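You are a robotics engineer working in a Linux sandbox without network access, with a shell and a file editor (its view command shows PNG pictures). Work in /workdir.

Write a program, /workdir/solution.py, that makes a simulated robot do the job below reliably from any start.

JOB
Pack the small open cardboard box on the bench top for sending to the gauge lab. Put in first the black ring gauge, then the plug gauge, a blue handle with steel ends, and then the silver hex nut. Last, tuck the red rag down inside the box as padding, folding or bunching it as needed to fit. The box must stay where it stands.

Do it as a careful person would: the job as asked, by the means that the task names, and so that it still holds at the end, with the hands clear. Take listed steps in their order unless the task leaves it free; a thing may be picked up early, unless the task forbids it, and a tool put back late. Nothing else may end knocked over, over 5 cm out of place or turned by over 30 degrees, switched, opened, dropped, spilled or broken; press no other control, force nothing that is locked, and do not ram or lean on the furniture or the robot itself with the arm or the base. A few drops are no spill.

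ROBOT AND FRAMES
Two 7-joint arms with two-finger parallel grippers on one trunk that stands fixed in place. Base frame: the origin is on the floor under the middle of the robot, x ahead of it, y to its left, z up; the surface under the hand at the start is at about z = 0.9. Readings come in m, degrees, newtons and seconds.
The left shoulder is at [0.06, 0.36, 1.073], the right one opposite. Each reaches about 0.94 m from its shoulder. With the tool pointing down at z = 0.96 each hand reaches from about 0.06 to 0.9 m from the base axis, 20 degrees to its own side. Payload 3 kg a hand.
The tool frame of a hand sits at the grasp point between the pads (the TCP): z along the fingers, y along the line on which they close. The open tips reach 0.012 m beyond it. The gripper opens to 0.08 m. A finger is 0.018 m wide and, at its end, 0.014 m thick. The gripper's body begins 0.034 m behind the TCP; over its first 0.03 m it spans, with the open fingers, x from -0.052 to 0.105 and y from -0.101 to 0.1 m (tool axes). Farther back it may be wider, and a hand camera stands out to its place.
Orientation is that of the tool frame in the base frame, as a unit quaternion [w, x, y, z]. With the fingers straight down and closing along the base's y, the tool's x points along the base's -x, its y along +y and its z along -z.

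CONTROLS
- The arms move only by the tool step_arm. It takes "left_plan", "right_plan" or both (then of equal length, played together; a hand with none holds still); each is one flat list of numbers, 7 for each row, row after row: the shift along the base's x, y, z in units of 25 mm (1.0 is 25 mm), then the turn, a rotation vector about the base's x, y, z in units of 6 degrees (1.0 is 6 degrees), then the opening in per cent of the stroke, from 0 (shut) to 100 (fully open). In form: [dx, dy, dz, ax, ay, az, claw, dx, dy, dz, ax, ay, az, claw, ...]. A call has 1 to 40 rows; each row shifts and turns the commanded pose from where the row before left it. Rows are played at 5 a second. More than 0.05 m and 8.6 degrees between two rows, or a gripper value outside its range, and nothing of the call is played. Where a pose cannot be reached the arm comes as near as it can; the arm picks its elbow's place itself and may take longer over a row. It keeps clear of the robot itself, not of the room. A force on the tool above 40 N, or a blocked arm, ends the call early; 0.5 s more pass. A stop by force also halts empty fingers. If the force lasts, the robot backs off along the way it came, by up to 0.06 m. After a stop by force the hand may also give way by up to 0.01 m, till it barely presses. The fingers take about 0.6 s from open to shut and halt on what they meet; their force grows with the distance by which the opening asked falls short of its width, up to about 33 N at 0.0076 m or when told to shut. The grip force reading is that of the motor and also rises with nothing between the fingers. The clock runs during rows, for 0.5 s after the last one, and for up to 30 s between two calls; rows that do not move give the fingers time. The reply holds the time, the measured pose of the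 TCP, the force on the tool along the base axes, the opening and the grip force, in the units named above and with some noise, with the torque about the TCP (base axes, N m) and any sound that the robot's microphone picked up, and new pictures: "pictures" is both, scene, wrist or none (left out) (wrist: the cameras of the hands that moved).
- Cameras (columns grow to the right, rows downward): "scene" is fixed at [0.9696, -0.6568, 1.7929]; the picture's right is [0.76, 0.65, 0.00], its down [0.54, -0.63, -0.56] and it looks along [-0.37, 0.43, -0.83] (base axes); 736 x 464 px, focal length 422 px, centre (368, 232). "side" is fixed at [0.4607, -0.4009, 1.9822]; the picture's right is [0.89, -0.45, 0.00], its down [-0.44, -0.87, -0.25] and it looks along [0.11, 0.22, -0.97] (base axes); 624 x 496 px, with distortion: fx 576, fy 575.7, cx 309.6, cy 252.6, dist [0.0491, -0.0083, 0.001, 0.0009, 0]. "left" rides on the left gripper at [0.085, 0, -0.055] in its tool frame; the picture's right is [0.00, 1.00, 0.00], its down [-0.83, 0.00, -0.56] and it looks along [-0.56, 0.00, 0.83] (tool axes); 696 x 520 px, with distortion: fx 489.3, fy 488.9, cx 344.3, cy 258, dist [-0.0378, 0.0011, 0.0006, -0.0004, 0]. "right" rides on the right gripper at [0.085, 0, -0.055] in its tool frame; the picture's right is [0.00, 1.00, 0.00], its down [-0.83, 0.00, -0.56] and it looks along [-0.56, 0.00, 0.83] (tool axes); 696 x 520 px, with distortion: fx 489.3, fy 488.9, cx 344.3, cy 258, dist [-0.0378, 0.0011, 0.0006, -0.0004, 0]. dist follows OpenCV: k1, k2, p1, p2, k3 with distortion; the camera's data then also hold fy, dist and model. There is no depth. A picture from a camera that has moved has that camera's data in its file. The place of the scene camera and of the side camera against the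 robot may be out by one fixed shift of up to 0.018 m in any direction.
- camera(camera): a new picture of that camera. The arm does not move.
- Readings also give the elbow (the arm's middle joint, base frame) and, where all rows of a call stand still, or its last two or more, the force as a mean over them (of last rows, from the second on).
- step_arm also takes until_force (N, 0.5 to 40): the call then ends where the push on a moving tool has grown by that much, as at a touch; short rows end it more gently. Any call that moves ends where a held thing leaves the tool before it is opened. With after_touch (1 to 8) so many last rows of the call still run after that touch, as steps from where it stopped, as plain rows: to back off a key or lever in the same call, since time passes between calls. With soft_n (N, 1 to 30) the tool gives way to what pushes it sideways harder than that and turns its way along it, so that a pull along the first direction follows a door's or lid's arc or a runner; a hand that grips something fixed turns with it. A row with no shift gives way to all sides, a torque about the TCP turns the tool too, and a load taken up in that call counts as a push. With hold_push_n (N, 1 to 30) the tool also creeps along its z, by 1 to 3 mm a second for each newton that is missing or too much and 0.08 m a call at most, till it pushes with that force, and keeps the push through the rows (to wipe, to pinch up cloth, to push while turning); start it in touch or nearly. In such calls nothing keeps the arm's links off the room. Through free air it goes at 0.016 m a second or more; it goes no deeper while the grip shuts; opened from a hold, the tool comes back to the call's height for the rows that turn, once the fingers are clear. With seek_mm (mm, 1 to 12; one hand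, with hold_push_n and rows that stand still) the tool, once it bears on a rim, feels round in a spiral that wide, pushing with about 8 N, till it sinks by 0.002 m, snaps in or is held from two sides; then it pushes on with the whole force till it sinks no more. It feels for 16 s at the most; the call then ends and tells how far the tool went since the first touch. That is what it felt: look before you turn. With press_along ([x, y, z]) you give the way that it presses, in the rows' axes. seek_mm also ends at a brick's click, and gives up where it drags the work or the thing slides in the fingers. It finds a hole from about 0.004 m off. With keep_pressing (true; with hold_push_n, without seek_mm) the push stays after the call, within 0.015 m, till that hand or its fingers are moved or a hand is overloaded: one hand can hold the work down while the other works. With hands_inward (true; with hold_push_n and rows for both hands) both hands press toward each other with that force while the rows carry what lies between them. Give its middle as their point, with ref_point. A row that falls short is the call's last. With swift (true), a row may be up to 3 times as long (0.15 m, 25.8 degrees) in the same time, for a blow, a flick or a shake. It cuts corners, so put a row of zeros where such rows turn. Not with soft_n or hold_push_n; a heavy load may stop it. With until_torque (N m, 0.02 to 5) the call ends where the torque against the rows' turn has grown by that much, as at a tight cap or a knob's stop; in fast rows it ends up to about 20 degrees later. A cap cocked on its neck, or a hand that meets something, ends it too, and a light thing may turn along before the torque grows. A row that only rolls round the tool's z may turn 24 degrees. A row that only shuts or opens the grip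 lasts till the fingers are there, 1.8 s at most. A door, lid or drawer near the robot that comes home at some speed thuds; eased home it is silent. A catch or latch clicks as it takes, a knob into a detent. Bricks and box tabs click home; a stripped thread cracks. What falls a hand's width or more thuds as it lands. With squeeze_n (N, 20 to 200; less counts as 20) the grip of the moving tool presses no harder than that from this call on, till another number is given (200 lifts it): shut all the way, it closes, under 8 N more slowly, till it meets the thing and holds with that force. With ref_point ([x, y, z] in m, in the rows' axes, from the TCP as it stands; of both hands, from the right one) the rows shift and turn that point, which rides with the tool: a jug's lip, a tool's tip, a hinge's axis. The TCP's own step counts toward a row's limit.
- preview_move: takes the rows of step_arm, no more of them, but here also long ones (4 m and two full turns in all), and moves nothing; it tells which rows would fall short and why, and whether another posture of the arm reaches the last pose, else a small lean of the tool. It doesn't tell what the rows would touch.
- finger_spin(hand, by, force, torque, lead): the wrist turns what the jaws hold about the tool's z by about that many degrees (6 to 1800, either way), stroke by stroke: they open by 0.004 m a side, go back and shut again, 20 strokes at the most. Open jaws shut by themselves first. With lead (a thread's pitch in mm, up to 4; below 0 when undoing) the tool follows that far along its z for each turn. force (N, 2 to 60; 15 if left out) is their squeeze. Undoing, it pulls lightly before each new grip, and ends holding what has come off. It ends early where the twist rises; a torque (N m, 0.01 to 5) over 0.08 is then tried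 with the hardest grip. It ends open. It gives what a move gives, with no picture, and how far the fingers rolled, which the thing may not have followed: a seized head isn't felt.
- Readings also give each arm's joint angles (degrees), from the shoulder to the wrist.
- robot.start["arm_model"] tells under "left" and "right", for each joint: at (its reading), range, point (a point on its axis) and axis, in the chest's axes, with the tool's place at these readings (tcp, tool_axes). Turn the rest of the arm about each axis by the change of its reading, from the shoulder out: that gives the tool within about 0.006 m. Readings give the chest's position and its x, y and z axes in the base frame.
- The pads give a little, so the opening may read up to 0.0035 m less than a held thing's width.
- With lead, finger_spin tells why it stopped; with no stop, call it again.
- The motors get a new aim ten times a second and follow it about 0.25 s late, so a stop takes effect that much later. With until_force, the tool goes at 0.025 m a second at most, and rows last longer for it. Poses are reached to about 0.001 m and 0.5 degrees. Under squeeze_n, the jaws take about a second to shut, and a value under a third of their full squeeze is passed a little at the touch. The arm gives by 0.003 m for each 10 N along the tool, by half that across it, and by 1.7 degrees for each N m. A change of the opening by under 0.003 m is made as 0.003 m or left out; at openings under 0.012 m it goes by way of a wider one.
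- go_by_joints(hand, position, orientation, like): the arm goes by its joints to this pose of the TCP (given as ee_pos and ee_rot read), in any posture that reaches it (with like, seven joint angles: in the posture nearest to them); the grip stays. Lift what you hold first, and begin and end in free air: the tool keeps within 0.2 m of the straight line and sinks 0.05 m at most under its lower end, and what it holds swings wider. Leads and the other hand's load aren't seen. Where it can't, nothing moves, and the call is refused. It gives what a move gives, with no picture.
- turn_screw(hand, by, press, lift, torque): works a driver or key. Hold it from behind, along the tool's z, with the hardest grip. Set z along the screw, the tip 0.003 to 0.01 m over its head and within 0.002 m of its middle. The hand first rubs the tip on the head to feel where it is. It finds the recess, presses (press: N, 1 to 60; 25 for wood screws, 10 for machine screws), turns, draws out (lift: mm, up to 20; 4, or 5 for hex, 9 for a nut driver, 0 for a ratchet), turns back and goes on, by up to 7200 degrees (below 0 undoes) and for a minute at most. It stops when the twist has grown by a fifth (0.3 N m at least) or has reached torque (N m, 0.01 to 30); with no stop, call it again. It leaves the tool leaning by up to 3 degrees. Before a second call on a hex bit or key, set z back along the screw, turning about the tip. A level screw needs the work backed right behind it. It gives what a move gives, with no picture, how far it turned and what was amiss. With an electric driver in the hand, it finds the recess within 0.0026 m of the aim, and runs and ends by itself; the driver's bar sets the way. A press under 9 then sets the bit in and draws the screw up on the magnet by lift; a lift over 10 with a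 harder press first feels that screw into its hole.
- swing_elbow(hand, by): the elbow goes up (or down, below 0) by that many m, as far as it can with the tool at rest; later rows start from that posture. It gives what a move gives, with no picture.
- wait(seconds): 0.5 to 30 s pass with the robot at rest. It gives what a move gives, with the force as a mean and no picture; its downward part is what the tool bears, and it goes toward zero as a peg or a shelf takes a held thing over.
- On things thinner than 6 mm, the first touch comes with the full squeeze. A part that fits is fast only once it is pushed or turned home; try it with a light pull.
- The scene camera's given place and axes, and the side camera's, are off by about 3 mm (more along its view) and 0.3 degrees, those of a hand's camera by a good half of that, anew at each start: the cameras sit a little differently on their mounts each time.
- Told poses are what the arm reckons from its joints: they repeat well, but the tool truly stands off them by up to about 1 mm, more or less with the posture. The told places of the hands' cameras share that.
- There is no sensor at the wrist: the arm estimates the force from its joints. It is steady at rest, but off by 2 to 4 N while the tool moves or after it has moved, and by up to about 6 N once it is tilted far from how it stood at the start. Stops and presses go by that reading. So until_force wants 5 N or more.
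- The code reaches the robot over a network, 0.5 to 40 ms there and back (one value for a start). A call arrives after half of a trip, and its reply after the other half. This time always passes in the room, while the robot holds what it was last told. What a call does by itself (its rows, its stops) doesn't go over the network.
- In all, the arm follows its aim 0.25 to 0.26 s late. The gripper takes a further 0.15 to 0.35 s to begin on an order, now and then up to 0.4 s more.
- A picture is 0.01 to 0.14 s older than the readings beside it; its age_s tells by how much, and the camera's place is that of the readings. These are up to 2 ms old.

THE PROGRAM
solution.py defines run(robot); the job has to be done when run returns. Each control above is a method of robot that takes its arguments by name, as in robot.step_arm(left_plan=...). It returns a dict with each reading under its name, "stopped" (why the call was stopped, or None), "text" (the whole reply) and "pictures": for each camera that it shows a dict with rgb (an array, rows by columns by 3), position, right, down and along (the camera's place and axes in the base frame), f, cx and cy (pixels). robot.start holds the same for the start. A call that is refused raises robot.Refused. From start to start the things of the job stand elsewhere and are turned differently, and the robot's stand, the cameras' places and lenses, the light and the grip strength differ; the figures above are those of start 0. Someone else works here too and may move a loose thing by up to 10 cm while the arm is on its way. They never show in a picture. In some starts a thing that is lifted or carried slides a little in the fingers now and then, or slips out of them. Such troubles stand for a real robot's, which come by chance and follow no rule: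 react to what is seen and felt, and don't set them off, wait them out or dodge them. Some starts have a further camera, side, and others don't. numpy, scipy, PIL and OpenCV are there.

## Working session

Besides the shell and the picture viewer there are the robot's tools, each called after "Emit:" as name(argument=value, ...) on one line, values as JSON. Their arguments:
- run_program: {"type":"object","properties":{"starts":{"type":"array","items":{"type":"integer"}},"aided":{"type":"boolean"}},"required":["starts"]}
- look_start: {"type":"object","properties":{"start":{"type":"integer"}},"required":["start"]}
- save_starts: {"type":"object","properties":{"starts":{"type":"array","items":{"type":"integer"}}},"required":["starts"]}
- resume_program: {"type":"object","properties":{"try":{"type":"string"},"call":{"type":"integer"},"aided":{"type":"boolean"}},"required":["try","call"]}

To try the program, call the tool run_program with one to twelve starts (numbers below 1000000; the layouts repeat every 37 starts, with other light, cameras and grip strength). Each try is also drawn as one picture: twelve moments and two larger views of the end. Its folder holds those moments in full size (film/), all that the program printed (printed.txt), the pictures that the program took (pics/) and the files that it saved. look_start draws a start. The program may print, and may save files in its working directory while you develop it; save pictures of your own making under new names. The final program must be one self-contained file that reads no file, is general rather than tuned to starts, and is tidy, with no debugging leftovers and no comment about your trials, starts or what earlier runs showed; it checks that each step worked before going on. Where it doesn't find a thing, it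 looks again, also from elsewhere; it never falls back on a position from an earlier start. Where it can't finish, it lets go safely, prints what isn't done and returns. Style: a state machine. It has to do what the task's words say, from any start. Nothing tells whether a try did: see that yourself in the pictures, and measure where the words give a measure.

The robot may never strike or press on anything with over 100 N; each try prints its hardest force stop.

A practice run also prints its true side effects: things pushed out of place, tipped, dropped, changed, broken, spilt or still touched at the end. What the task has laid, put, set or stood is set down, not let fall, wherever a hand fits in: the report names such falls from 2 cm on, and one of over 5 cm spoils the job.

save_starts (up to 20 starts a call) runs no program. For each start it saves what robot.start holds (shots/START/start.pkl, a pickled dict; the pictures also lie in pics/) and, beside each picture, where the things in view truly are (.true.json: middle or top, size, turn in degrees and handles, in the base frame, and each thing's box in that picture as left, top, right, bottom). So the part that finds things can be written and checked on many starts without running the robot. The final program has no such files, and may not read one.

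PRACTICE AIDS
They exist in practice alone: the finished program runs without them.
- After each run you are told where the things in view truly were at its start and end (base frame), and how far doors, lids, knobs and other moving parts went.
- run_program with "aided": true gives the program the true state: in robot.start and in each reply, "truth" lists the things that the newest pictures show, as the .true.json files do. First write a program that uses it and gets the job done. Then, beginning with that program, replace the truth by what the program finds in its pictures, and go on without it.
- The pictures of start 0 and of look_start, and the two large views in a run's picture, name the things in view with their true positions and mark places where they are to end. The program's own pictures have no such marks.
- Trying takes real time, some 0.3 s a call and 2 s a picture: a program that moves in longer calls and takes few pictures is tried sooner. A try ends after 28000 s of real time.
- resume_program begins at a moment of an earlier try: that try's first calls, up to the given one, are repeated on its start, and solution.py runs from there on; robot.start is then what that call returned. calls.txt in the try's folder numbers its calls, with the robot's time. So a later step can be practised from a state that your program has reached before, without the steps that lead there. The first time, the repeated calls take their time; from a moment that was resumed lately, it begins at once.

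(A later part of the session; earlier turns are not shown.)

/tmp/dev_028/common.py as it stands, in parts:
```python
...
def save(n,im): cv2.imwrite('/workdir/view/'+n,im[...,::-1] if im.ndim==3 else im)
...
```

Emit:
run_program(starts=[30,31,32,33,34,35,36,1132,2001,3002], aided=false)

```text
start 30: the program ran to its end; ended at 398 s after 169 calls; force stops 0; side effects: none; picture: runs/028_start30/film.png
truly, at the start (base frame, m): ring gauge middle [0.866, 0.006, 0.91], turned 18.0 degrees; shipping box middle [0.683, -0.515, 0.935], turned 144.0 degrees; plug gauge middle [0.724, 0.057, 0.91], turned -77.0 degrees; hex nut middle [0.792, 0.121, 0.907], turned -131.0 degrees; shop rag middle [0.733, -0.202, 0.901], its own corners [[0.62, -0.113, 0.901], [0.642, -0.309, 0.901], [0.839, -0.288, 0.901], [0.817, -0.092, 0.901]], 100% lying open; shaft middle [0.682, 0.266, 0.915], turned -91.0 degrees
truly, at the end (base frame, m): ring gauge middle [0.632, -0.51, 0.914], turned 1.0 degrees; shipping box middle [0.683, -0.515, 0.935], turned 144.0 degrees; plug gauge middle [0.718, -0.547, 0.914], turned -126.0 degrees; hex nut middle [0.672, -0.459, 0.911], turned -126.0 degrees; shop rag middle [0.697, -0.504, 0.923], its own corners [[0.756, -0.583, 0.905], [0.666, -0.481, 0.906], [0.6, -0.468, 0.905], [0.722, -0.599, 0.914]], 50% lying open; shaft middle [0.68, 0.433, 0.915], turned -90.0 degrees; shaft middle [0.679, 0.377, 0.915], turned -90.0 degrees; shaft middle [0.678, 0.323, 0.915], turned -90.0 degrees; parts tray middle [0.68, 0.35, 0.912], turned -90.0 degrees; shaft middle [0.682, 0.266, 0.915], turned -91.0 degrees
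truly, parts that move: run-out tester crank turns from 0 (shut) to 360 (open) degrees: 0 at the start, 0 to 0 on the way, 0 at the end; run-out tester front roller turns from 0 (shut) to 360 (open) degrees: 0 at the start, 0 to 0 on the way, 0 at the end; run-out tester dial plunger slides from 0 (shut) to 6 (open) mm: -0 at the start, -0 to -0 on the way, -0 at the end; run-out tester rear roller turns from 0 (shut) to 360 (open) degrees: 0 at the start, 0 to 0 on the way, 0 at the end; crack tester clamp lever turns from 0 (shut) to 60 (open) degrees: 0 at the start, 0 to 0 on the way, 0 at the end; wipes drawer slides from 0 (shut) to 368 (open) mm: -0 at the start, -0 to -0 on the way, -0 at the end; crack tester power switch turns from 0 (shut) to 70 (open) degrees: -0 at the start, -0 to -0 on the way, -0 at the end; crack tester bath button slides from 0 (shut) to 5 (open) mm: -0 at the start, -0 to -0 on the way, -0 at the end
ring gauge: it is no longer where it was
ring gauge: the right hand was stopped on its way (stopped in row 5 (right hand): the held thing left the tool; the commanded pose is now the measured one)
plug gauge: the right hand was stopped on its way (stopped in row 6 (right hand): the held thing left the tool; the commanded pose is now the measured one)
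hex nut: the right hand was stopped on its way (stopped in row 12 (right hand): the held thing left the tool; the commanded pose is now the measured one)

start 31: the program ran to its end; ended at 301 s after 122 calls; force stops 0; side effects: none; picture: runs/028_start31/film.png
truly, at the start (base frame, m): ring gauge middle [0.814, 0.016, 0.91], turned -159.0 degrees; shipping box middle [0.681, -0.575, 0.935], turned 157.0 degrees; plug gauge middle [0.869, -0.175, 0.91], turned -28.0 degrees; hex nut middle [0.534, -0.013, 0.907], turned -114.0 degrees; shop rag middle [0.683, -0.252, 0.901], its own corners [[0.57, -0.163, 0.901], [0.592, -0.359, 0.901], [0.789, -0.338, 0.901], [0.767, -0.142, 0.901]], 100% lying open; shaft middle [0.632, 0.216, 0.915], turned -91.0 degrees; shaft middle [0.628, 0.273, 0.915], turned -90.0 degrees; parts tray middle [0.63, 0.3, 0.912], turned -90.0 degrees; run-out tester front roller middle [0.9, 0.08, 0.97], turned to 0.0 degrees (shut 0.0, open 360.0); run-out tester crank middle [0.901, -0.079, 0.98], turned to 0.0 degrees (shut 0.0, open 360.0)
truly, at the end (base frame, m): ring gauge middle [0.634, -0.579, 0.914], turned -162.0 degrees; shipping box middle [0.681, -0.575, 0.935], turned 157.0 degrees; plug gauge middle [0.727, -0.589, 0.914], turned 68.0 degrees; hex nut middle [0.665, -0.525, 0.911], turned 65.0 degrees; shop rag middle [0.691, -0.561, 0.924], its own corners [[0.75, -0.638, 0.905], [0.659, -0.543, 0.909], [0.606, -0.558, 0.905], [0.733, -0.643, 0.917]], 46% lying open; shaft middle [0.63, 0.383, 0.915], turned -90.0 degrees; shaft middle [0.629, 0.327, 0.915], turned -90.0 degrees; parts tray middle [0.63, 0.3, 0.912], turned -90.0 degrees; shaft middle [0.628, 0.273, 0.915], turned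 -90.0 degrees; shaft middle [0.632, 0.216, 0.915], turned -91.0 degrees; valve spool middle [0.586, 0.737, 0.935], turned -29.0 degrees
truly, parts that move: run-out tester front roller turns from 0 (shut) to 360 (open) degrees: 0 at the start, 0 to 0 on the way, 0 at the end; run-out tester crank turns from 0 (shut) to 360 (open) degrees: 0 at the start, 0 to 0 on the way, 0 at the end; run-out tester dial plunger slides from 0 (shut) to 6 (open) mm: -0 at the start, -0 to -0 on the way, -0 at the end; run-out tester rear roller turns from 0 (shut) to 360 (open) degrees: 0 at the start, 0 to 0 on the way, 0 at the end; wipes drawer slides from 0 (shut) to 368 (open) mm: -0 at the start, -0 to -0 on the way, -0 at the end; crack tester clamp lever turns from 0 (shut) to 60 (open) degrees: 0 at the start, 0 to 0 on the way, 0 at the end; roughness tester trace button slides from 0 (shut) to 5 (open) mm: -0 at the start, -0 to -0 on the way, -0 at the end
hex nut: it is no longer where it was

start 32: the program ran to its end; ended at 318 s after 123 calls; force stops 0; side effects: none; picture: runs/028_start32/film.png
truly, at the start (base frame, m): ring gauge middle [0.66, 0.16, 0.91], turned 157.0 degrees; shipping box middle [0.725, -0.445, 0.935], turned 73.0 degrees; plug gauge middle [0.837, 0.16, 0.91], turned -72.0 degrees; hex nut middle [0.758, 0.154, 0.907], turned -61.0 degrees; shop rag middle [0.783, -0.202, 0.901], its own corners [[0.67, -0.113, 0.901], [0.692, -0.309, 0.901], [0.889, -0.288, 0.901], [0.867, -0.092, 0.901]], 100% lying open; shaft middle [0.732, 0.266, 0.915], turned -91.0 degrees; shaft middle [0.728, 0.323, 0.915], turned -90.0 degrees; parts tray middle [0.73, 0.35, 0.912], turned -90.0 degrees; shaft middle [0.729,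 0.377, 0.915], turned -90.0 degrees
truly, at the end (base frame, m): ring gauge middle [0.697, -0.481, 0.914], turned 82.0 degrees; shipping box middle [0.725, -0.445, 0.935], turned 73.0 degrees; plug gauge middle [0.733, -0.395, 0.914], turned 164.0 degrees; hex nut middle [0.751, -0.484, 0.911], turned 41.0 degrees; shop rag middle [0.737, -0.446, 0.922], its own corners [[0.723, -0.338, 0.905], [0.657, -0.513, 0.92], [0.686, -0.534, 0.922], [0.723, -0.352, 0.906]], 56% lying open; shaft middle [0.73, 0.433, 0.915], turned -90.0 degrees; shaft middle [0.729, 0.377, 0.915], turned -90.0 degrees; shaft middle [0.728, 0.323, 0.915], turned -90.0 degrees; parts tray middle [0.73, 0.35, 0.912], turned -90.0 degrees
truly, parts that move: run-out tester crank turns from 0 (shut) to 360 (open) degrees: 0 at the start, 0 to 0 on the way, 0 at the end; run-out tester front roller turns from 0 (shut) to 360 (open) degrees: 0 at the start, 0 to 0 on the way, 0 at the end; run-out tester dial plunger slides from 0 (shut) to 6 (open) mm: -0 at the start, -0 to -0 on the way, -0 at the end; run-out tester rear roller turns from 0 (shut) to 360 (open) degrees: 0 at the start, 0 to 0 on the way, 0 at the end; wipes drawer slides from 0 (shut) to 368 (open) mm: -0 at the start, -0 to -0 on the way, -0 at the end; roughness tester trace button slides from 0 (shut) to 5 (open) mm: -0 at the start, -0 to -0 on the way, -0 at the end; crack tester sprung tail contact slides from 0 (shut) to 7 (open) mm: 0 at the start, 0 to 0 on the way, 0 at the end; crack tester clamp lever turns from 0 (shut) to 60 (open) degrees: 0 at the start, 0 to 0 on the way, 0 at the end
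plug gauge: it is no longer where it was

start 33: the program ran to its end; ended at 293 s after 111 calls; force stops 0; side effects: none; picture: runs/028_start33/film.png
truly, at the start (base frame, m): ring gauge middle [0.631, -0.072, 0.91], turned 96.0 degrees; shipping box middle [0.695, -0.485, 0.935], turned -81.0 degrees; plug gauge middle [0.766, 0.184, 0.91], turned -159.0 degrees; hex nut middle [0.853, 0.002, 0.907], turned -177.0 degrees; shop rag middle [0.782, -0.152, 0.901], its own corners [[0.67, -0.063, 0.901], [0.692, -0.259, 0.901], [0.889, -0.238, 0.901], [0.867, -0.042, 0.901]], 100% lying open; shaft middle [0.732, 0.316, 0.915], turned -91.0 degrees
truly, at the end (base frame, m): ring gauge middle [0.678, -0.53, 0.914], turned 33.0 degrees; shipping box middle [0.695, -0.485, 0.935], turned -81.0 degrees; plug gauge middle [0.683, -0.438, 0.914], turned -172.0 degrees; hex nut middle [0.741, -0.522, 0.911], turned 130.0 degrees; shop rag middle [0.708, -0.483, 0.922], its own corners [[0.646, -0.394, 0.905], [0.669, -0.58, 0.921], [0.699, -0.584, 0.913], [0.651, -0.406, 0.905]], 53% lying open; shaft middle [0.729, 0.427, 0.915], turned -90.0 degrees; shaft middle [0.73, 0.483, 0.915], turned -90.0 degrees; shaft middle [0.728, 0.373, 0.915], turned -90.0 degrees; parts tray middle [0.73, 0.4, 0.912], turned -90.0 degrees; shaft middle [0.732, 0.316, 0.915], turned -91.0 degrees
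truly, parts that move: run-out tester crank turns from 0 (shut) to 360 (open) degrees: 0 at the start, 0 to 0 on the way, 0 at the end; run-out tester front roller turns from 0 (shut) to 360 (open) degrees: 0 at the start, 0 to 0 on the way, 0 at the end; run-out tester rear roller turns from 0 (shut) to 360 (open) degrees: 0 at the start, 0 to 0 on the way, 0 at the end; run-out tester dial plunger slides from 0 (shut) to 6 (open) mm: -0 at the start, -0 to -0 on the way, -0 at the end; wipes drawer slides from 0 (shut) to 368 (open) mm: -0 at the start, -0 to -0 on the way, -0 at the end; crack tester sprung tail contact slides from 0 (shut) to 7 (open) mm: 0 at the start, 0 to 0 on the way, 0 at the end; crack tester tail quill slides from 0 (shut) to 44 (open) mm: 0 at the start, 0 to 0 on the way, 0 at the end

start 34: the program ran to its end; ended at 237 s after 83 calls; force stops 0; side effects: none; picture: runs/028_start34/film.png
truly, at the start (base frame, m): ring gauge middle [0.793, 0.04, 0.91], turned 90.0 degrees; shipping box middle [0.658, -0.434, 0.935], turned 167.0 degrees; plug gauge middle [0.72, 0.089, 0.91], turned -95.0 degrees; hex nut middle [0.602, -0.069, 0.907], turned 136.0 degrees; shop rag middle [0.733, -0.202, 0.901], its own corners [[0.62, -0.113, 0.901], [0.642, -0.309, 0.901], [0.839, -0.288, 0.901], [0.817, -0.092, 0.901]], 100% lying open; shaft middle [0.682, 0.266, 0.915], turned -91.0 degrees; shaft middle [0.678, 0.323, 0.915], turned -90.0 degrees; parts tray middle [0.68, 0.35, 0.912], turned -90.0 degrees; shaft middle [0.679, 0.377, 0.915], turned -90.0 degrees; shaft middle [0.68, 0.433, 0.915], turned -90.0 degrees; run-out tester front roller middle [0.95, 0.13, 0.97], turned to 0.0 degrees (shut 0.0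, open 360.0)
truly, at the end (base frame, m): ring gauge middle [0.693, -0.473, 0.914], turned -18.0 degrees; shipping box middle [0.656, -0.433, 0.935], turned 167.0 degrees; plug gauge middle [0.607, -0.428, 0.914], turned -100.0 degrees; hex nut middle [0.695, -0.414, 0.911], turned -40.0 degrees; shop rag middle [0.661, -0.422, 0.923], its own corners [[0.745, -0.486, 0.911], [0.572, -0.44, 0.905], [0.574, -0.433, 0.905], [0.735, -0.49, 0.927]], 51% lying open; shaft middle [0.68, 0.433, 0.915], turned -90.0 degrees; shaft middle [0.679, 0.377, 0.915], turned -90.0 degrees; shaft middle [0.678, 0.323, 0.915], turned -90.0 degrees; parts tray middle [0.68, 0.35, 0.912], turned -90.0 degrees; shaft middle [0.682, 0.266, 0.915], turned -91.0 degrees
truly, parts that move: run-out tester front roller turns from 0 (shut) to 360 (open) degrees: 0 at the start, 0 to 0 on the way, 0 at the end; run-out tester crank turns from 0 (shut) to 360 (open) degrees: 0 at the start, 0 to 0 on the way, 0 at the end; run-out tester dial plunger slides from 0 (shut) to 6 (open) mm: -0 at the start, -0 to -0 on the way, -0 at the end; run-out tester rear roller turns from 0 (shut) to 360 (open) degrees: 0 at the start, 0 to 0 on the way, 0 at the end; wipes drawer slides from 0 (shut) to 368 (open) mm: -0 at the start, -0 to -0 on the way, -0 at the end; crack tester sprung tail contact slides from 0 (shut) to 7 (open) mm: 0 at the start, 0 to 0 on the way, 0 at the end; crack tester clamp lever turns from 0 (shut) to 60 (open) degrees: 0 at the start, 0 to 0 on the way, 0 at the end

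start 35: the program ran to its end; ended at 335 s after 139 calls; force stops 0; side effects: none; picture: runs/028_start35/film.png
truly, at the start (base frame, m): ring gauge middle [0.76, 0.209, 0.91], turned -163.0 degrees; shipping box middle [0.699, -0.455, 0.935], turned -20.0 degrees; plug gauge middle [0.615, 0.18, 0.91], turned 70.0 degrees; hex nut middle [0.768, 0.022, 0.907], turned 100.0 degrees; shop rag middle [0.733, -0.152, 0.901], its own corners [[0.62, -0.063, 0.901], [0.642, -0.259, 0.901], [0.839, -0.238, 0.901], [0.817, -0.042, 0.901]], 100% lying open; shaft middle [0.682, 0.316, 0.915], turned -91.0 degrees; shaft middle [0.678, 0.373, 0.915], turned -90.0 degrees; parts tray middle [0.68, 0.4, 0.912], turned -90.0 degrees; shaft middle [0.679, 0.427, 0.915], turned -90.0 degrees; shaft middle [0.68, 0.483, 0.915], turned -90.0 degrees; run-out tester front roller middle [0.95, 0.18, 0.97], turned to 0.0 degrees (shut 0.0, open 360.0); run-out tester dial plunger middle [0.998, 0.18, 0.993], slid to -0.0 (shut 0.0, open 0.006)
truly, at the end (base frame, m): ring gauge middle [0.649, -0.459, 0.914], turned -164.0 degrees; shipping box middle [0.699, -0.455, 0.935], turned -20.0 degrees; plug gauge middle [0.749, -0.466, 0.914], turned 72.0 degrees; hex nut middle [0.67, -0.4, 0.911], turned 123.0 degrees; shop rag middle [0.688, -0.442, 0.925], its own corners [[0.71, -0.523, 0.914], [0.669, -0.439, 0.926], [0.615, -0.439, 0.915], [0.694, -0.506, 0.919]], 36% lying open; shaft middle [0.679, 0.427, 0.915], turned -90.0 degrees; shaft middle [0.68, 0.483, 0.915], turned -90.0 degrees; shaft middle [0.678, 0.373, 0.915], turned -90.0 degrees; parts tray middle [0.68, 0.4, 0.912], turned -90.0 degrees; shaft middle [0.682, 0.316, 0.915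], turned -91.0 degrees
truly, parts that move: run-out tester front roller turns from 0 (shut) to 360 (open) degrees: 0 at the start, 0 to 0 on the way, 0 at the end; run-out tester dial plunger slides from 0 (shut) to 6 (open) mm: -0 at the start, -0 to -0 on the way, -0 at the end; run-out tester crank turns from 0 (shut) to 360 (open) degrees: 0 at the start, 0 to 0 on the way, 0 at the end; run-out tester rear roller turns from 0 (shut) to 360 (open) degrees: 0 at the start, 0 to 0 on the way, 0 at the end; wipes drawer slides from 0 (shut) to 368 (open) mm: -0 at the start, -0 to -0 on the way, -0 at the end; crack tester clamp lever turns from 0 (shut) to 60 (open) degrees: 0 at the start, 0 to 0 on the way, 0 at the end; crack tester sprung tail contact slides from 0 (shut) to 7 (open) mm: 0 at the start, 0 to 0 on the way, 0 at the end; crack tester tail quill slides from 0 (shut) to 44 (open) mm: 0 at the start, 0 to 0 on the way, 0 at the end
ring gauge: it is no longer where it was
ring gauge: the right hand was stopped on its way (stopped in row 8 (right hand): the held thing left the tool; the commanded pose is now the measured one)
ring gauge: the right hand was stopped on its way (stopped in row 14 (right hand): the held thing left the tool; the commanded pose is now the measured one)

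start 36: the program ran to its end; ended at 349 s after 128 calls; force stops 0; side effects: none; picture: runs/028_start36/film.png
truly, at the start (base frame, m): ring gauge middle [0.686, 0.036, 0.91], turned 177.0 degrees; shipping box middle [0.689, -0.505, 0.935], turned 9.0 degrees; plug gauge middle [0.871, 0.072, 0.91], turned 110.0 degrees; hex nut middle [0.568, -0.058, 0.907], turned -102.0 degrees; shop rag middle [0.732, -0.202, 0.901], its own corners [[0.62, -0.113, 0.901], [0.642, -0.309, 0.901], [0.839, -0.288, 0.901], [0.817, -0.092, 0.901]], 100% lying open; shaft middle [0.682, 0.266, 0.915], turned -91.0 degrees; shaft middle [0.678, 0.323, 0.915], turned -90.0 degrees
truly, at the end (base frame, m): ring gauge middle [0.641, -0.491, 0.914], turned 21.0 degrees; shipping box middle [0.689, -0.505, 0.935], turned 9.0 degrees; plug gauge middle [0.734, -0.491, 0.914], turned 99.0 degrees; hex nut middle [0.661, -0.547, 0.911], turned -79.0 degrees; shop rag middle [0.691, -0.52, 0.924], its own corners [[0.78, -0.46, 0.905], [0.605, -0.469, 0.925], [0.601, -0.537, 0.905], [0.755, -0.468, 0.914]], 49% lying open; shaft middle [0.68, 0.433, 0.915], turned -90.0 degrees; shaft middle [0.679, 0.377, 0.915], turned -90.0 degrees; shaft middle [0.678, 0.323, 0.915], turned -90.0 degrees; parts tray middle [0.68, 0.35, 0.912], turned -90.0 degrees; shaft middle [0.682, 0.266, 0.915], turned -91.0 degrees
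truly, parts that move: run-out tester crank turns from 0 (shut) to 360 (open) degrees: 0 at the start, 0 to 0 on the way, 0 at the end; run-out tester front roller turns from 0 (shut) to 360 (open) degrees: 0 at the start, 0 to 0 on the way, 0 at the end; run-out tester dial plunger slides from 0 (shut) to 6 (open) mm: -0 at the start, -0 to -0 on the way, -0 at the end; run-out tester rear roller turns from 0 (shut) to 360 (open) degrees: 0 at the start, 0 to 0 on the way, 0 at the end; wipes drawer slides from 0 (shut) to 368 (open) mm: -0 at the start, -0 to -0 on the way, -0 at the end; crack tester clamp lever turns from 0 (shut) to 60 (open) degrees: 0 at the start, 0 to 0 on the way, 0 at the end; crack tester sprung tail contact slides from 0 (shut) to 7 (open) mm: 0 at the start, 0 to 0 on the way, 0 at the end; crack tester power switch turns from 0 (shut) to 70 (open) degrees: -0 at the start, -0 to -0 on the way, -0 at the end
plug gauge: it is not between the fingers
plug gauge: it is not between the fingers

start 1132: the program ran to its end; ended at 236 s after 83 calls; force stops 0; side effects: none; picture: runs/028_start1132/film.png
truly, at the start (base frame, m): ring gauge middle [0.843, -0.058, 0.91], turned -120.0 degrees; shipping box middle [0.773, -0.553, 0.935], turned 169.0 degrees; plug gauge middle [0.702, 0.111, 0.91], turned 70.0 degrees; hex nut middle [0.621, 0.062, 0.907], turned -24.0 degrees; shop rag middle [0.783, -0.252, 0.901], its own corners [[0.67, -0.163, 0.901], [0.692, -0.359, 0.901], [0.889, -0.338, 0.901], [0.867, -0.142, 0.901]], 100% lying open; shaft middle [0.732, 0.216, 0.915], turned -91.0 degrees; shaft middle [0.728, 0.273, 0.915], turned -90.0 degrees; parts tray middle [0.73, 0.3, 0.912], turned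 -90.0 degrees; shaft middle [0.729, 0.327, 0.915], turned -90.0 degrees
truly, at the end (base frame, m): ring gauge middle [0.811, -0.591, 0.914], turned 129.0 degrees; shipping box middle [0.774, -0.553, 0.935], turned 170.0 degrees; plug gauge middle [0.727, -0.535, 0.914], turned 80.0 degrees; hex nut middle [0.816, -0.531, 0.911], turned 140.0 degrees; shop rag middle [0.778, -0.542, 0.922], its own corners [[0.869, -0.601, 0.913], [0.69, -0.567, 0.905], [0.692, -0.556, 0.905], [0.852, -0.608, 0.926]], 51% lying open; shaft middle [0.73, 0.383, 0.915], turned -90.0 degrees; shaft middle [0.729, 0.327, 0.915], turned -90.0 degrees; parts tray middle [0.73, 0.3, 0.912], turned -90.0 degrees
truly, parts that move: run-out tester crank turns from 0 (shut) to 360 (open) degrees: 0 at the start, 0 to 0 on the way, 0 at the end; run-out tester front roller turns from 0 (shut) to 360 (open) degrees: 0 at the start, 0 to 0 on the way, 0 at the end; run-out tester dial plunger slides from 0 (shut) to 6 (open) mm: -0 at the start, -0 to -0 on the way, -0 at the end; run-out tester rear roller turns from 0 (shut) to 360 (open) degrees: 0 at the start, 0 to 0 on the way, 0 at the end; wipes drawer slides from 0 (shut) to 368 (open) mm: -0 at the start, -0 to -0 on the way, -0 at the end; crack tester clamp lever turns from 0 (shut) to 60 (open) degrees: 0 at the start, 0 to 0 on the way, 0 at the end; crack tester sprung tail contact slides from 0 (shut) to 7 (open) mm: 0 at the start, 0 to 0 on the way, 0 at the end; crack tester tail quill slides from 0 (shut) to 44 (open) mm: 0 at the start, 0 to 0 on the way, 0 at the end

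start 2001: the program ran to its end; ended at 274 s after 106 calls; force stops 0; side effects: none; picture: runs/028_start2001/film.png
truly, at the start (base frame, m): ring gauge middle [0.717, 0.104, 0.91], turned -102.0 degrees; shipping box middle [0.725, -0.456, 0.935], turned 96.0 degrees; plug gauge middle [0.767, -0.02, 0.91], turned -148.0 degrees; hex nut middle [0.569, 0.034, 0.907], turned 139.0 degrees; shop rag middle [0.733, -0.202, 0.901], its own corners [[0.62, -0.113, 0.901], [0.642, -0.309, 0.901], [0.839, -0.288, 0.901], [0.817, -0.092, 0.901]], 100% lying open; shaft middle [0.682, 0.266, 0.915], turned -91.0 degrees; shaft middle [0.678, 0.323, 0.915], turned -90.0 degrees; parts tray middle [0.68, 0.35, 0.912], turned -90.0 degrees; shaft middle [0.679, 0.377, 0.915], turned -90.0 degrees
truly, at the end (base frame, m): ring gauge middle [0.705, -0.502, 0.914], turned 59.0 degrees; shipping box middle [0.725, -0.456, 0.935], turned 96.0 degrees; plug gauge middle [0.714, -0.404, 0.914], turned -173.0 degrees; hex nut middle [0.765, -0.496, 0.911], turned 60.0 degrees; shop rag middle [0.738, -0.451, 0.921], its own corners [[0.688, -0.36, 0.905], [0.682, -0.535, 0.925], [0.716, -0.548, 0.922], [0.693, -0.369, 0.908]], 53% lying open; shaft middle [0.68, 0.433, 0.915], turned -90.0 degrees; shaft middle [0.679, 0.377, 0.915], turned -90.0 degrees; shaft middle [0.678, 0.323, 0.915], turned -90.0 degrees; parts tray middle [0.68, 0.35, 0.912], turned -90.0 degrees; shaft middle [0.682, 0.266, 0.915], turned -91.0 degrees
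truly, parts that move: run-out tester crank turns from 0 (shut) to 360 (open) degrees: 0 at the start, 0 to 0 on the way, 0 at the end; run-out tester front roller turns from 0 (shut) to 360 (open) degrees: 0 at the start, 0 to 0 on the way, 0 at the end; run-out tester dial plunger slides from 0 (shut) to 6 (open) mm: -0 at the start, -0 to -0 on the way, -0 at the end; run-out tester rear roller turns from 0 (shut) to 360 (open) degrees: 0 at the start, 0 to 0 on the way, 0 at the end; wipes drawer slides from 0 (shut) to 368 (open) mm: -0 at the start, -0 to -0 on the way, -0 at the end
plug gauge: it is no longer where it was

start 3002: the program ran to its end; ended at 346 s after 128 calls; force stops 0; side effects: none; picture: runs/028_start3002/film.png
truly, at the start (base frame, m): ring gauge middle [0.905, 0.101, 0.91], turned 175.0 degrees; shipping box middle [0.724, -0.603, 0.935], turned 169.0 degrees; plug gauge middle [0.753, 0.108, 0.91], turned -26.0 degrees; hex nut middle [0.874, 0.226, 0.907], turned -107.0 degrees; shop rag middle [0.783, -0.252, 0.901], its own corners [[0.67, -0.163, 0.901], [0.692, -0.359, 0.901], [0.889, -0.338, 0.901], [0.867, -0.142, 0.901]], 100% lying open; shaft middle [0.732, 0.216, 0.915], turned -91.0 degrees
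truly, at the end (base frame, m): ring gauge middle [0.761, -0.631, 0.914], turned 168.0 degrees; shipping box middle [0.724, -0.603, 0.935], turned 169.0 degrees; plug gauge middle [0.673, -0.597, 0.914], turned -101.0 degrees; hex nut middle [0.763, -0.574, 0.911], turned 78.0 degrees; shop rag middle [0.733, -0.588, 0.925], its own corners [[0.812, -0.647, 0.906], [0.695, -0.572, 0.92], [0.639, -0.601, 0.905], [0.804, -0.653, 0.923]], 48% lying open; shaft middle [0.73, 0.383, 0.915], turned -90.0 degrees; shaft middle [0.729, 0.327, 0.915], turned -90.0 degrees; parts tray middle [0.73, 0.3, 0.912], turned -90.0 degrees
truly, parts that move: run-out tester crank turns from 0 (shut) to 360 (open) degrees: 0 at the start, 0 to 0 on the way, 0 at the end; run-out tester front roller turns from 0 (shut) to 360 (open) degrees: 0 at the start, 0 to 0 on the way, 0 at the end; run-out tester dial plunger slides from 0 (shut) to 6 (open) mm: -0 at the start, -0 to -0 on the way, -0 at the end; run-out tester rear roller turns from 0 (shut) to 360 (open) degrees: 0 at the start, 0 to 0 on the way, 0 at the end; wipes drawer slides from 0 (shut) to 368 (open) mm: -0 at the start, -0 to -0 on the way, -0 at the end; roughness tester trace button slides from 0 (shut) to 5 (open) mm: -0 at the start, -0 to -0 on the way, -0 at the end; roughness tester power switch turns from 0 (shut) to 70 (open) degrees: 0 at the start, 0 to 0 on the way, 0 at the end; crack tester clamp lever turns from 0 (shut) to 60 (open) degrees: 0 at the start, 0 to 0 on the way, 0 at the end
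```

```bash
cd /workdir; cmp solution.py runs/028_start30/solution.py && echo same_file; python - <<'E'
import numpy as np, glob
from PIL import Image, ImageDraw
D={30:((.683,-.515,144),(.683,-.515),[(.632,-.51),(.718,-.547),(.672,-.459)],[(.756,-.583,.905),(.666,-.481,.906),(.6,-.468,.905),(.722,-.599,.914)]),
31:((.681,-.575,157),(.681,-.575),[(.634,-.579),(.727,-.589),(.665,-.525)],[(.75,-.638,.905),(.659,-.543,.909),(.606,-.558,.905),(.733,-.643,.917)]),
32:((.725,-.445,73),(.725,-.445),[(.697,-.481),(.733,-.395),(.751,-.484)],[(.723,-.338,.905),(.657,-.513,.92),(.686,-.534,.922),(.723,-.352,.906)]),
33:((.695,-.485,-81),(.695,-.485),[(.678,-.53),(.683,-.438),(.741,-.522)],[(.646,-.394,.905),(.669,-.58,.921),(.699,-.584,.913),(.651,-.406,.905)]),
34:((.656,-.433,167),(.658,-.434),[(.693,-.473),(.607,-.428),(.695,-.414)],[(.745,-.486,.911),(.572,-.44,.905),(.574,-.433,.905),(.735,-.49,.927)]),
35:((.699,-.455,-20),(.699,-.455),[(.649,-.459),(.749,-.466),(.67,-.4)],[(.71,-.523,.914),(.669,-.439,.926),(.615,-.439,.915),(.694,-.506,.919)]),
36:((.689,-.505,9),(.689,-.505),[(.641,-.491),(.734,-.491),(.661,-.547)],[(.78,-.46,.905),(.605,-.469,.925),(.601,-.537,.905),(.755,-.468,.914)]),
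1132:((.774,-.553,170),(.773,-.553),[(.811,-.591),(.727,-.535),(.816,-.531)],[(.869,-.601,.913),(.69,-.567,.905),(.692,-.556,.905),(.852,-.608,.926)]),
2001:((.725,-.456,96),(.725,-.456),[(.705,-.502),(.714,-.404),(.765,-.496)],[(.688,-.36,.905),(.682,-.535,.925),(.716,-.548,.922),(.693,-.369,.908)]),
3002:((.724,-.603,169),(.724,-.603),[(.761,-.631),(.673,-.597),(.763,-.574)],[(.812,-.647,.906),(.695,-.572,.92),(.639,-.601,.905),(.804,-.653,.923)])}
for s,(b,b0,parts,rag) in D.items():
    a=np.radians(b[2]); R=np.array([[np.cos(a),-np.sin(a)],[np.sin(a),np.cos(a)]])
    m=lambda P:(np.array([.11,.08])-np.abs((np.array(P)[:,:2]-b[:2])@R)).min()*1e3
    print(s,'box moved %.1f mm'%(np.hypot(b[0]-b0[0],b[1]-b0[1])*1e3),'parts inside by %.0f mm'%m(parts),'rag corners inside by %.0f mm'%m(rag),'highest corner %.3f'%max(r[2] for r in rag))
W,H=424,300
im=Image.new('RGB',(W*4,H*5))
for k,s in enumerate(D):
    f=Image.open(f'runs/028_start{s}/film.png').convert('RGB')
    last=Image.open(sorted(glob.glob(f'runs/028_start{s}/film/*.png'))[-1]).convert('RGB').resize((W,H))
    pic=Image.open(sorted(glob.glob(f'runs/028_start{s}/pics/*_right.png'))[-3]).convert('RGB').resize((W,H))
    ImageDraw.Draw(last).text((4,4),str(s),fill=(255,255,0))
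    im.paste(last,(k%2*2*W,k//2*H)); im.paste(pic,((k%2*2+1)*W,k//2*H))
im.save('view/a.png')
E
for s in 30 31 32 33 34 35 36 1132 2001 3002; do echo "$s: $(grep -c . runs/028_start$s/printed.txt) lines, not packed: $(grep -c 'not packed' runs/028_start$s/printed.txt)"; done
```

```text
same_file
30 box moved 0.0 mm parts inside by 41 mm rag corners inside by 11 mm highest corner 0.914
31 box moved 0.0 mm parts inside by 40 mm rag corners inside by 22 mm highest corner 0.917
32 box moved 0.0 mm parts inside by 44 mm rag corners inside by 8 mm highest corner 0.922
33 box moved 0.0 mm parts inside by 40 mm rag corners inside by 12 mm highest corner 0.921
34 box moved 2.2 mm parts inside by 49 mm rag corners inside by 11 mm highest corner 0.927
35 box moved 0.0 mm parts inside by 38 mm rag corners inside by 20 mm highest corner 0.926
36 box moved 0.0 mm parts inside by 43 mm rag corners inside by 13 mm highest corner 0.925
1132 box moved 1.0 mm parts inside by 49 mm rag corners inside by 8 mm highest corner 0.926
2001 box moved 0.0 mm parts inside by 44 mm rag corners inside by 11 mm highest corner 0.925
3002 box moved 0.0 mm parts inside by 44 mm rag corners inside by 15 mm highest corner 0.923
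30: 4 lines, not packed: 0
31: 1 lines, not packed: 0
32: 1 lines, not packed: 0
33: 0 lines, not packed: 0
34: 0 lines, not packed: 0
35: 3 lines, not packed: 0
36: 2 lines, not packed: 0
1132: 0 lines, not packed: 0
2001: 1 lines, not packed: 0
3002: 0 lines, not packed: 0
```

View /workdir/view/a.png

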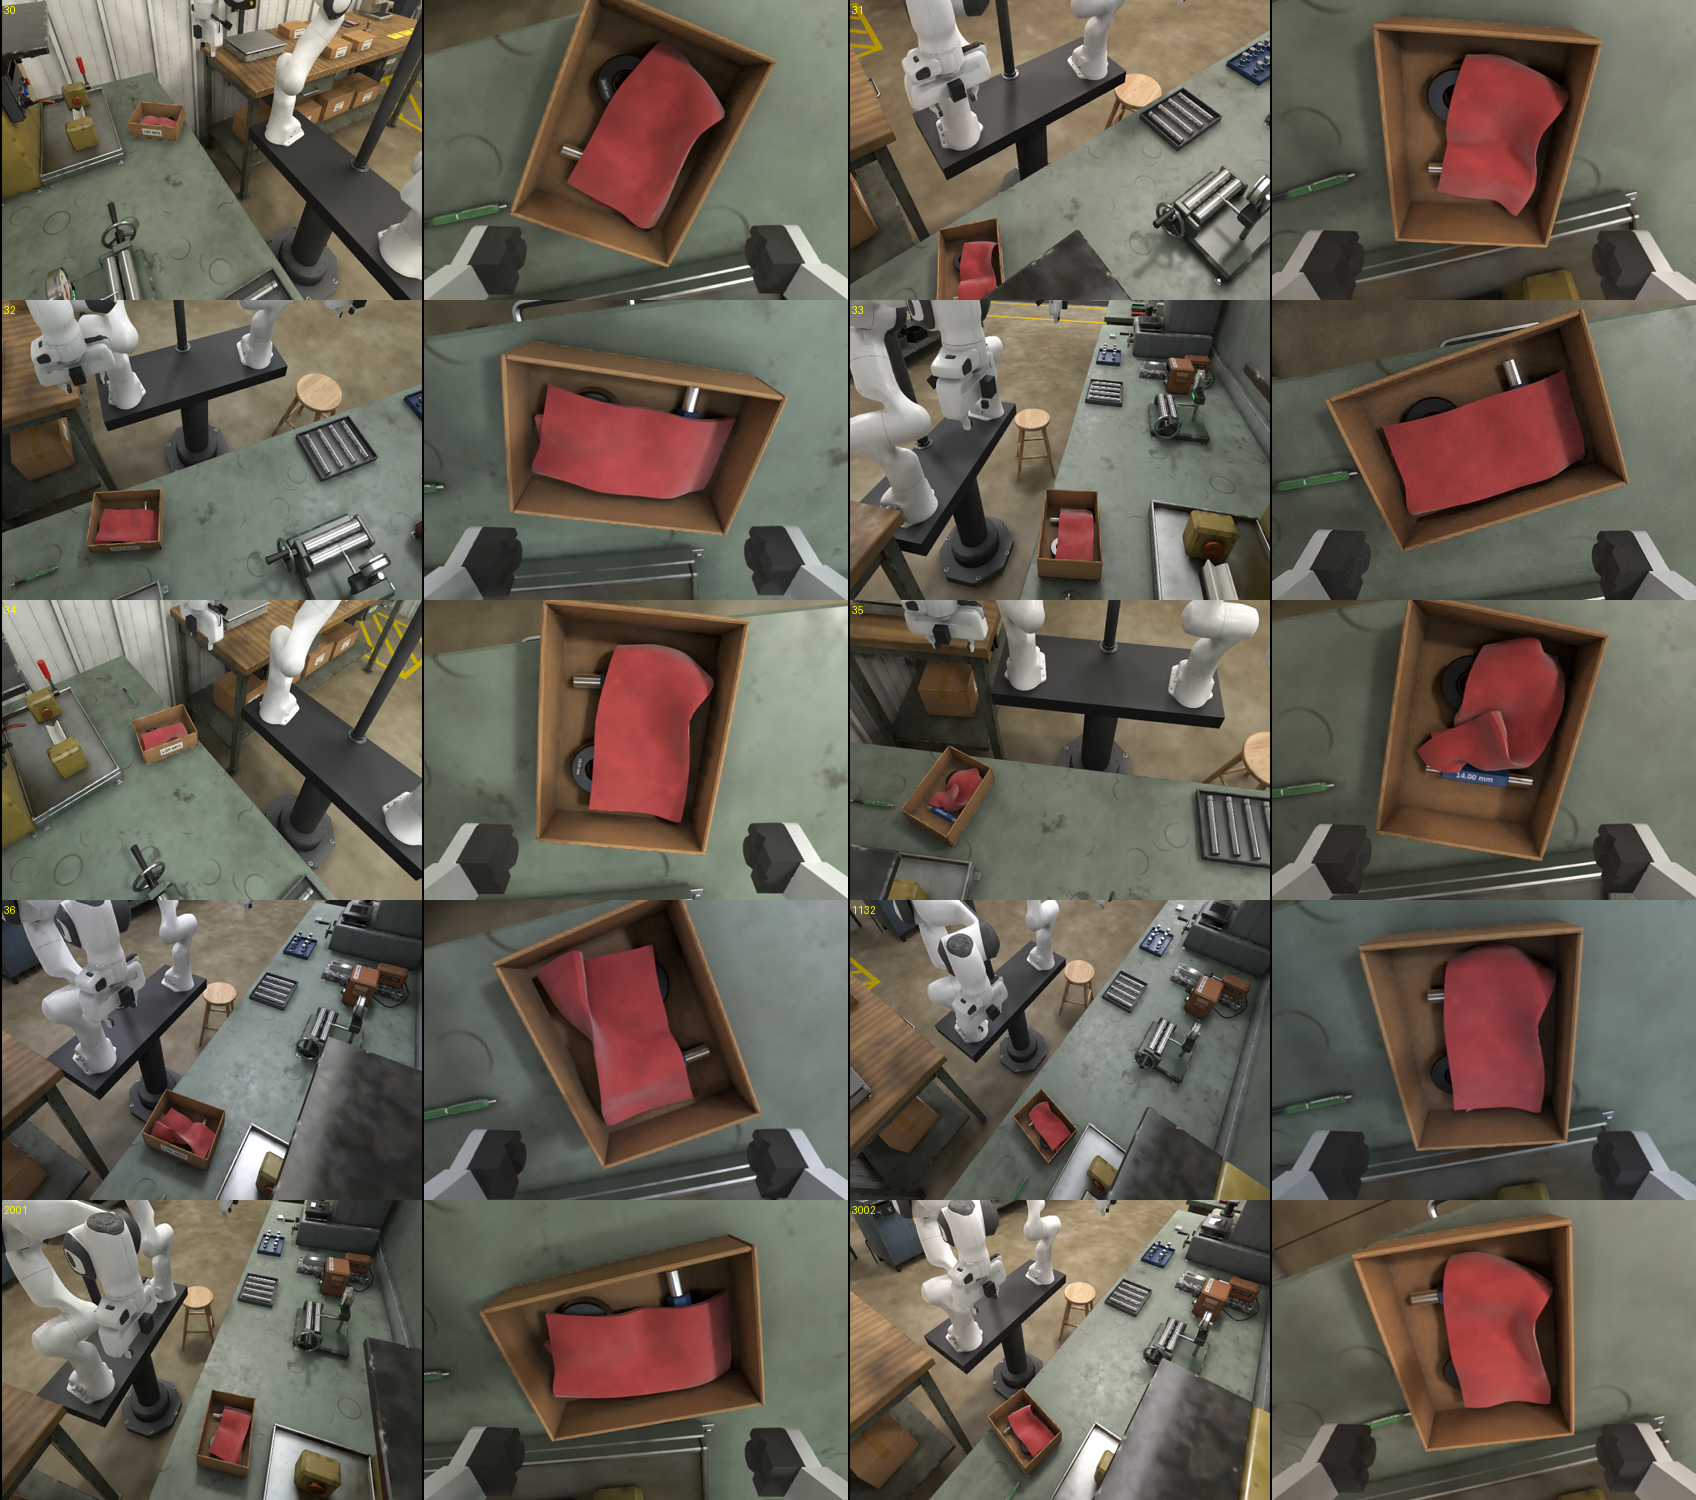

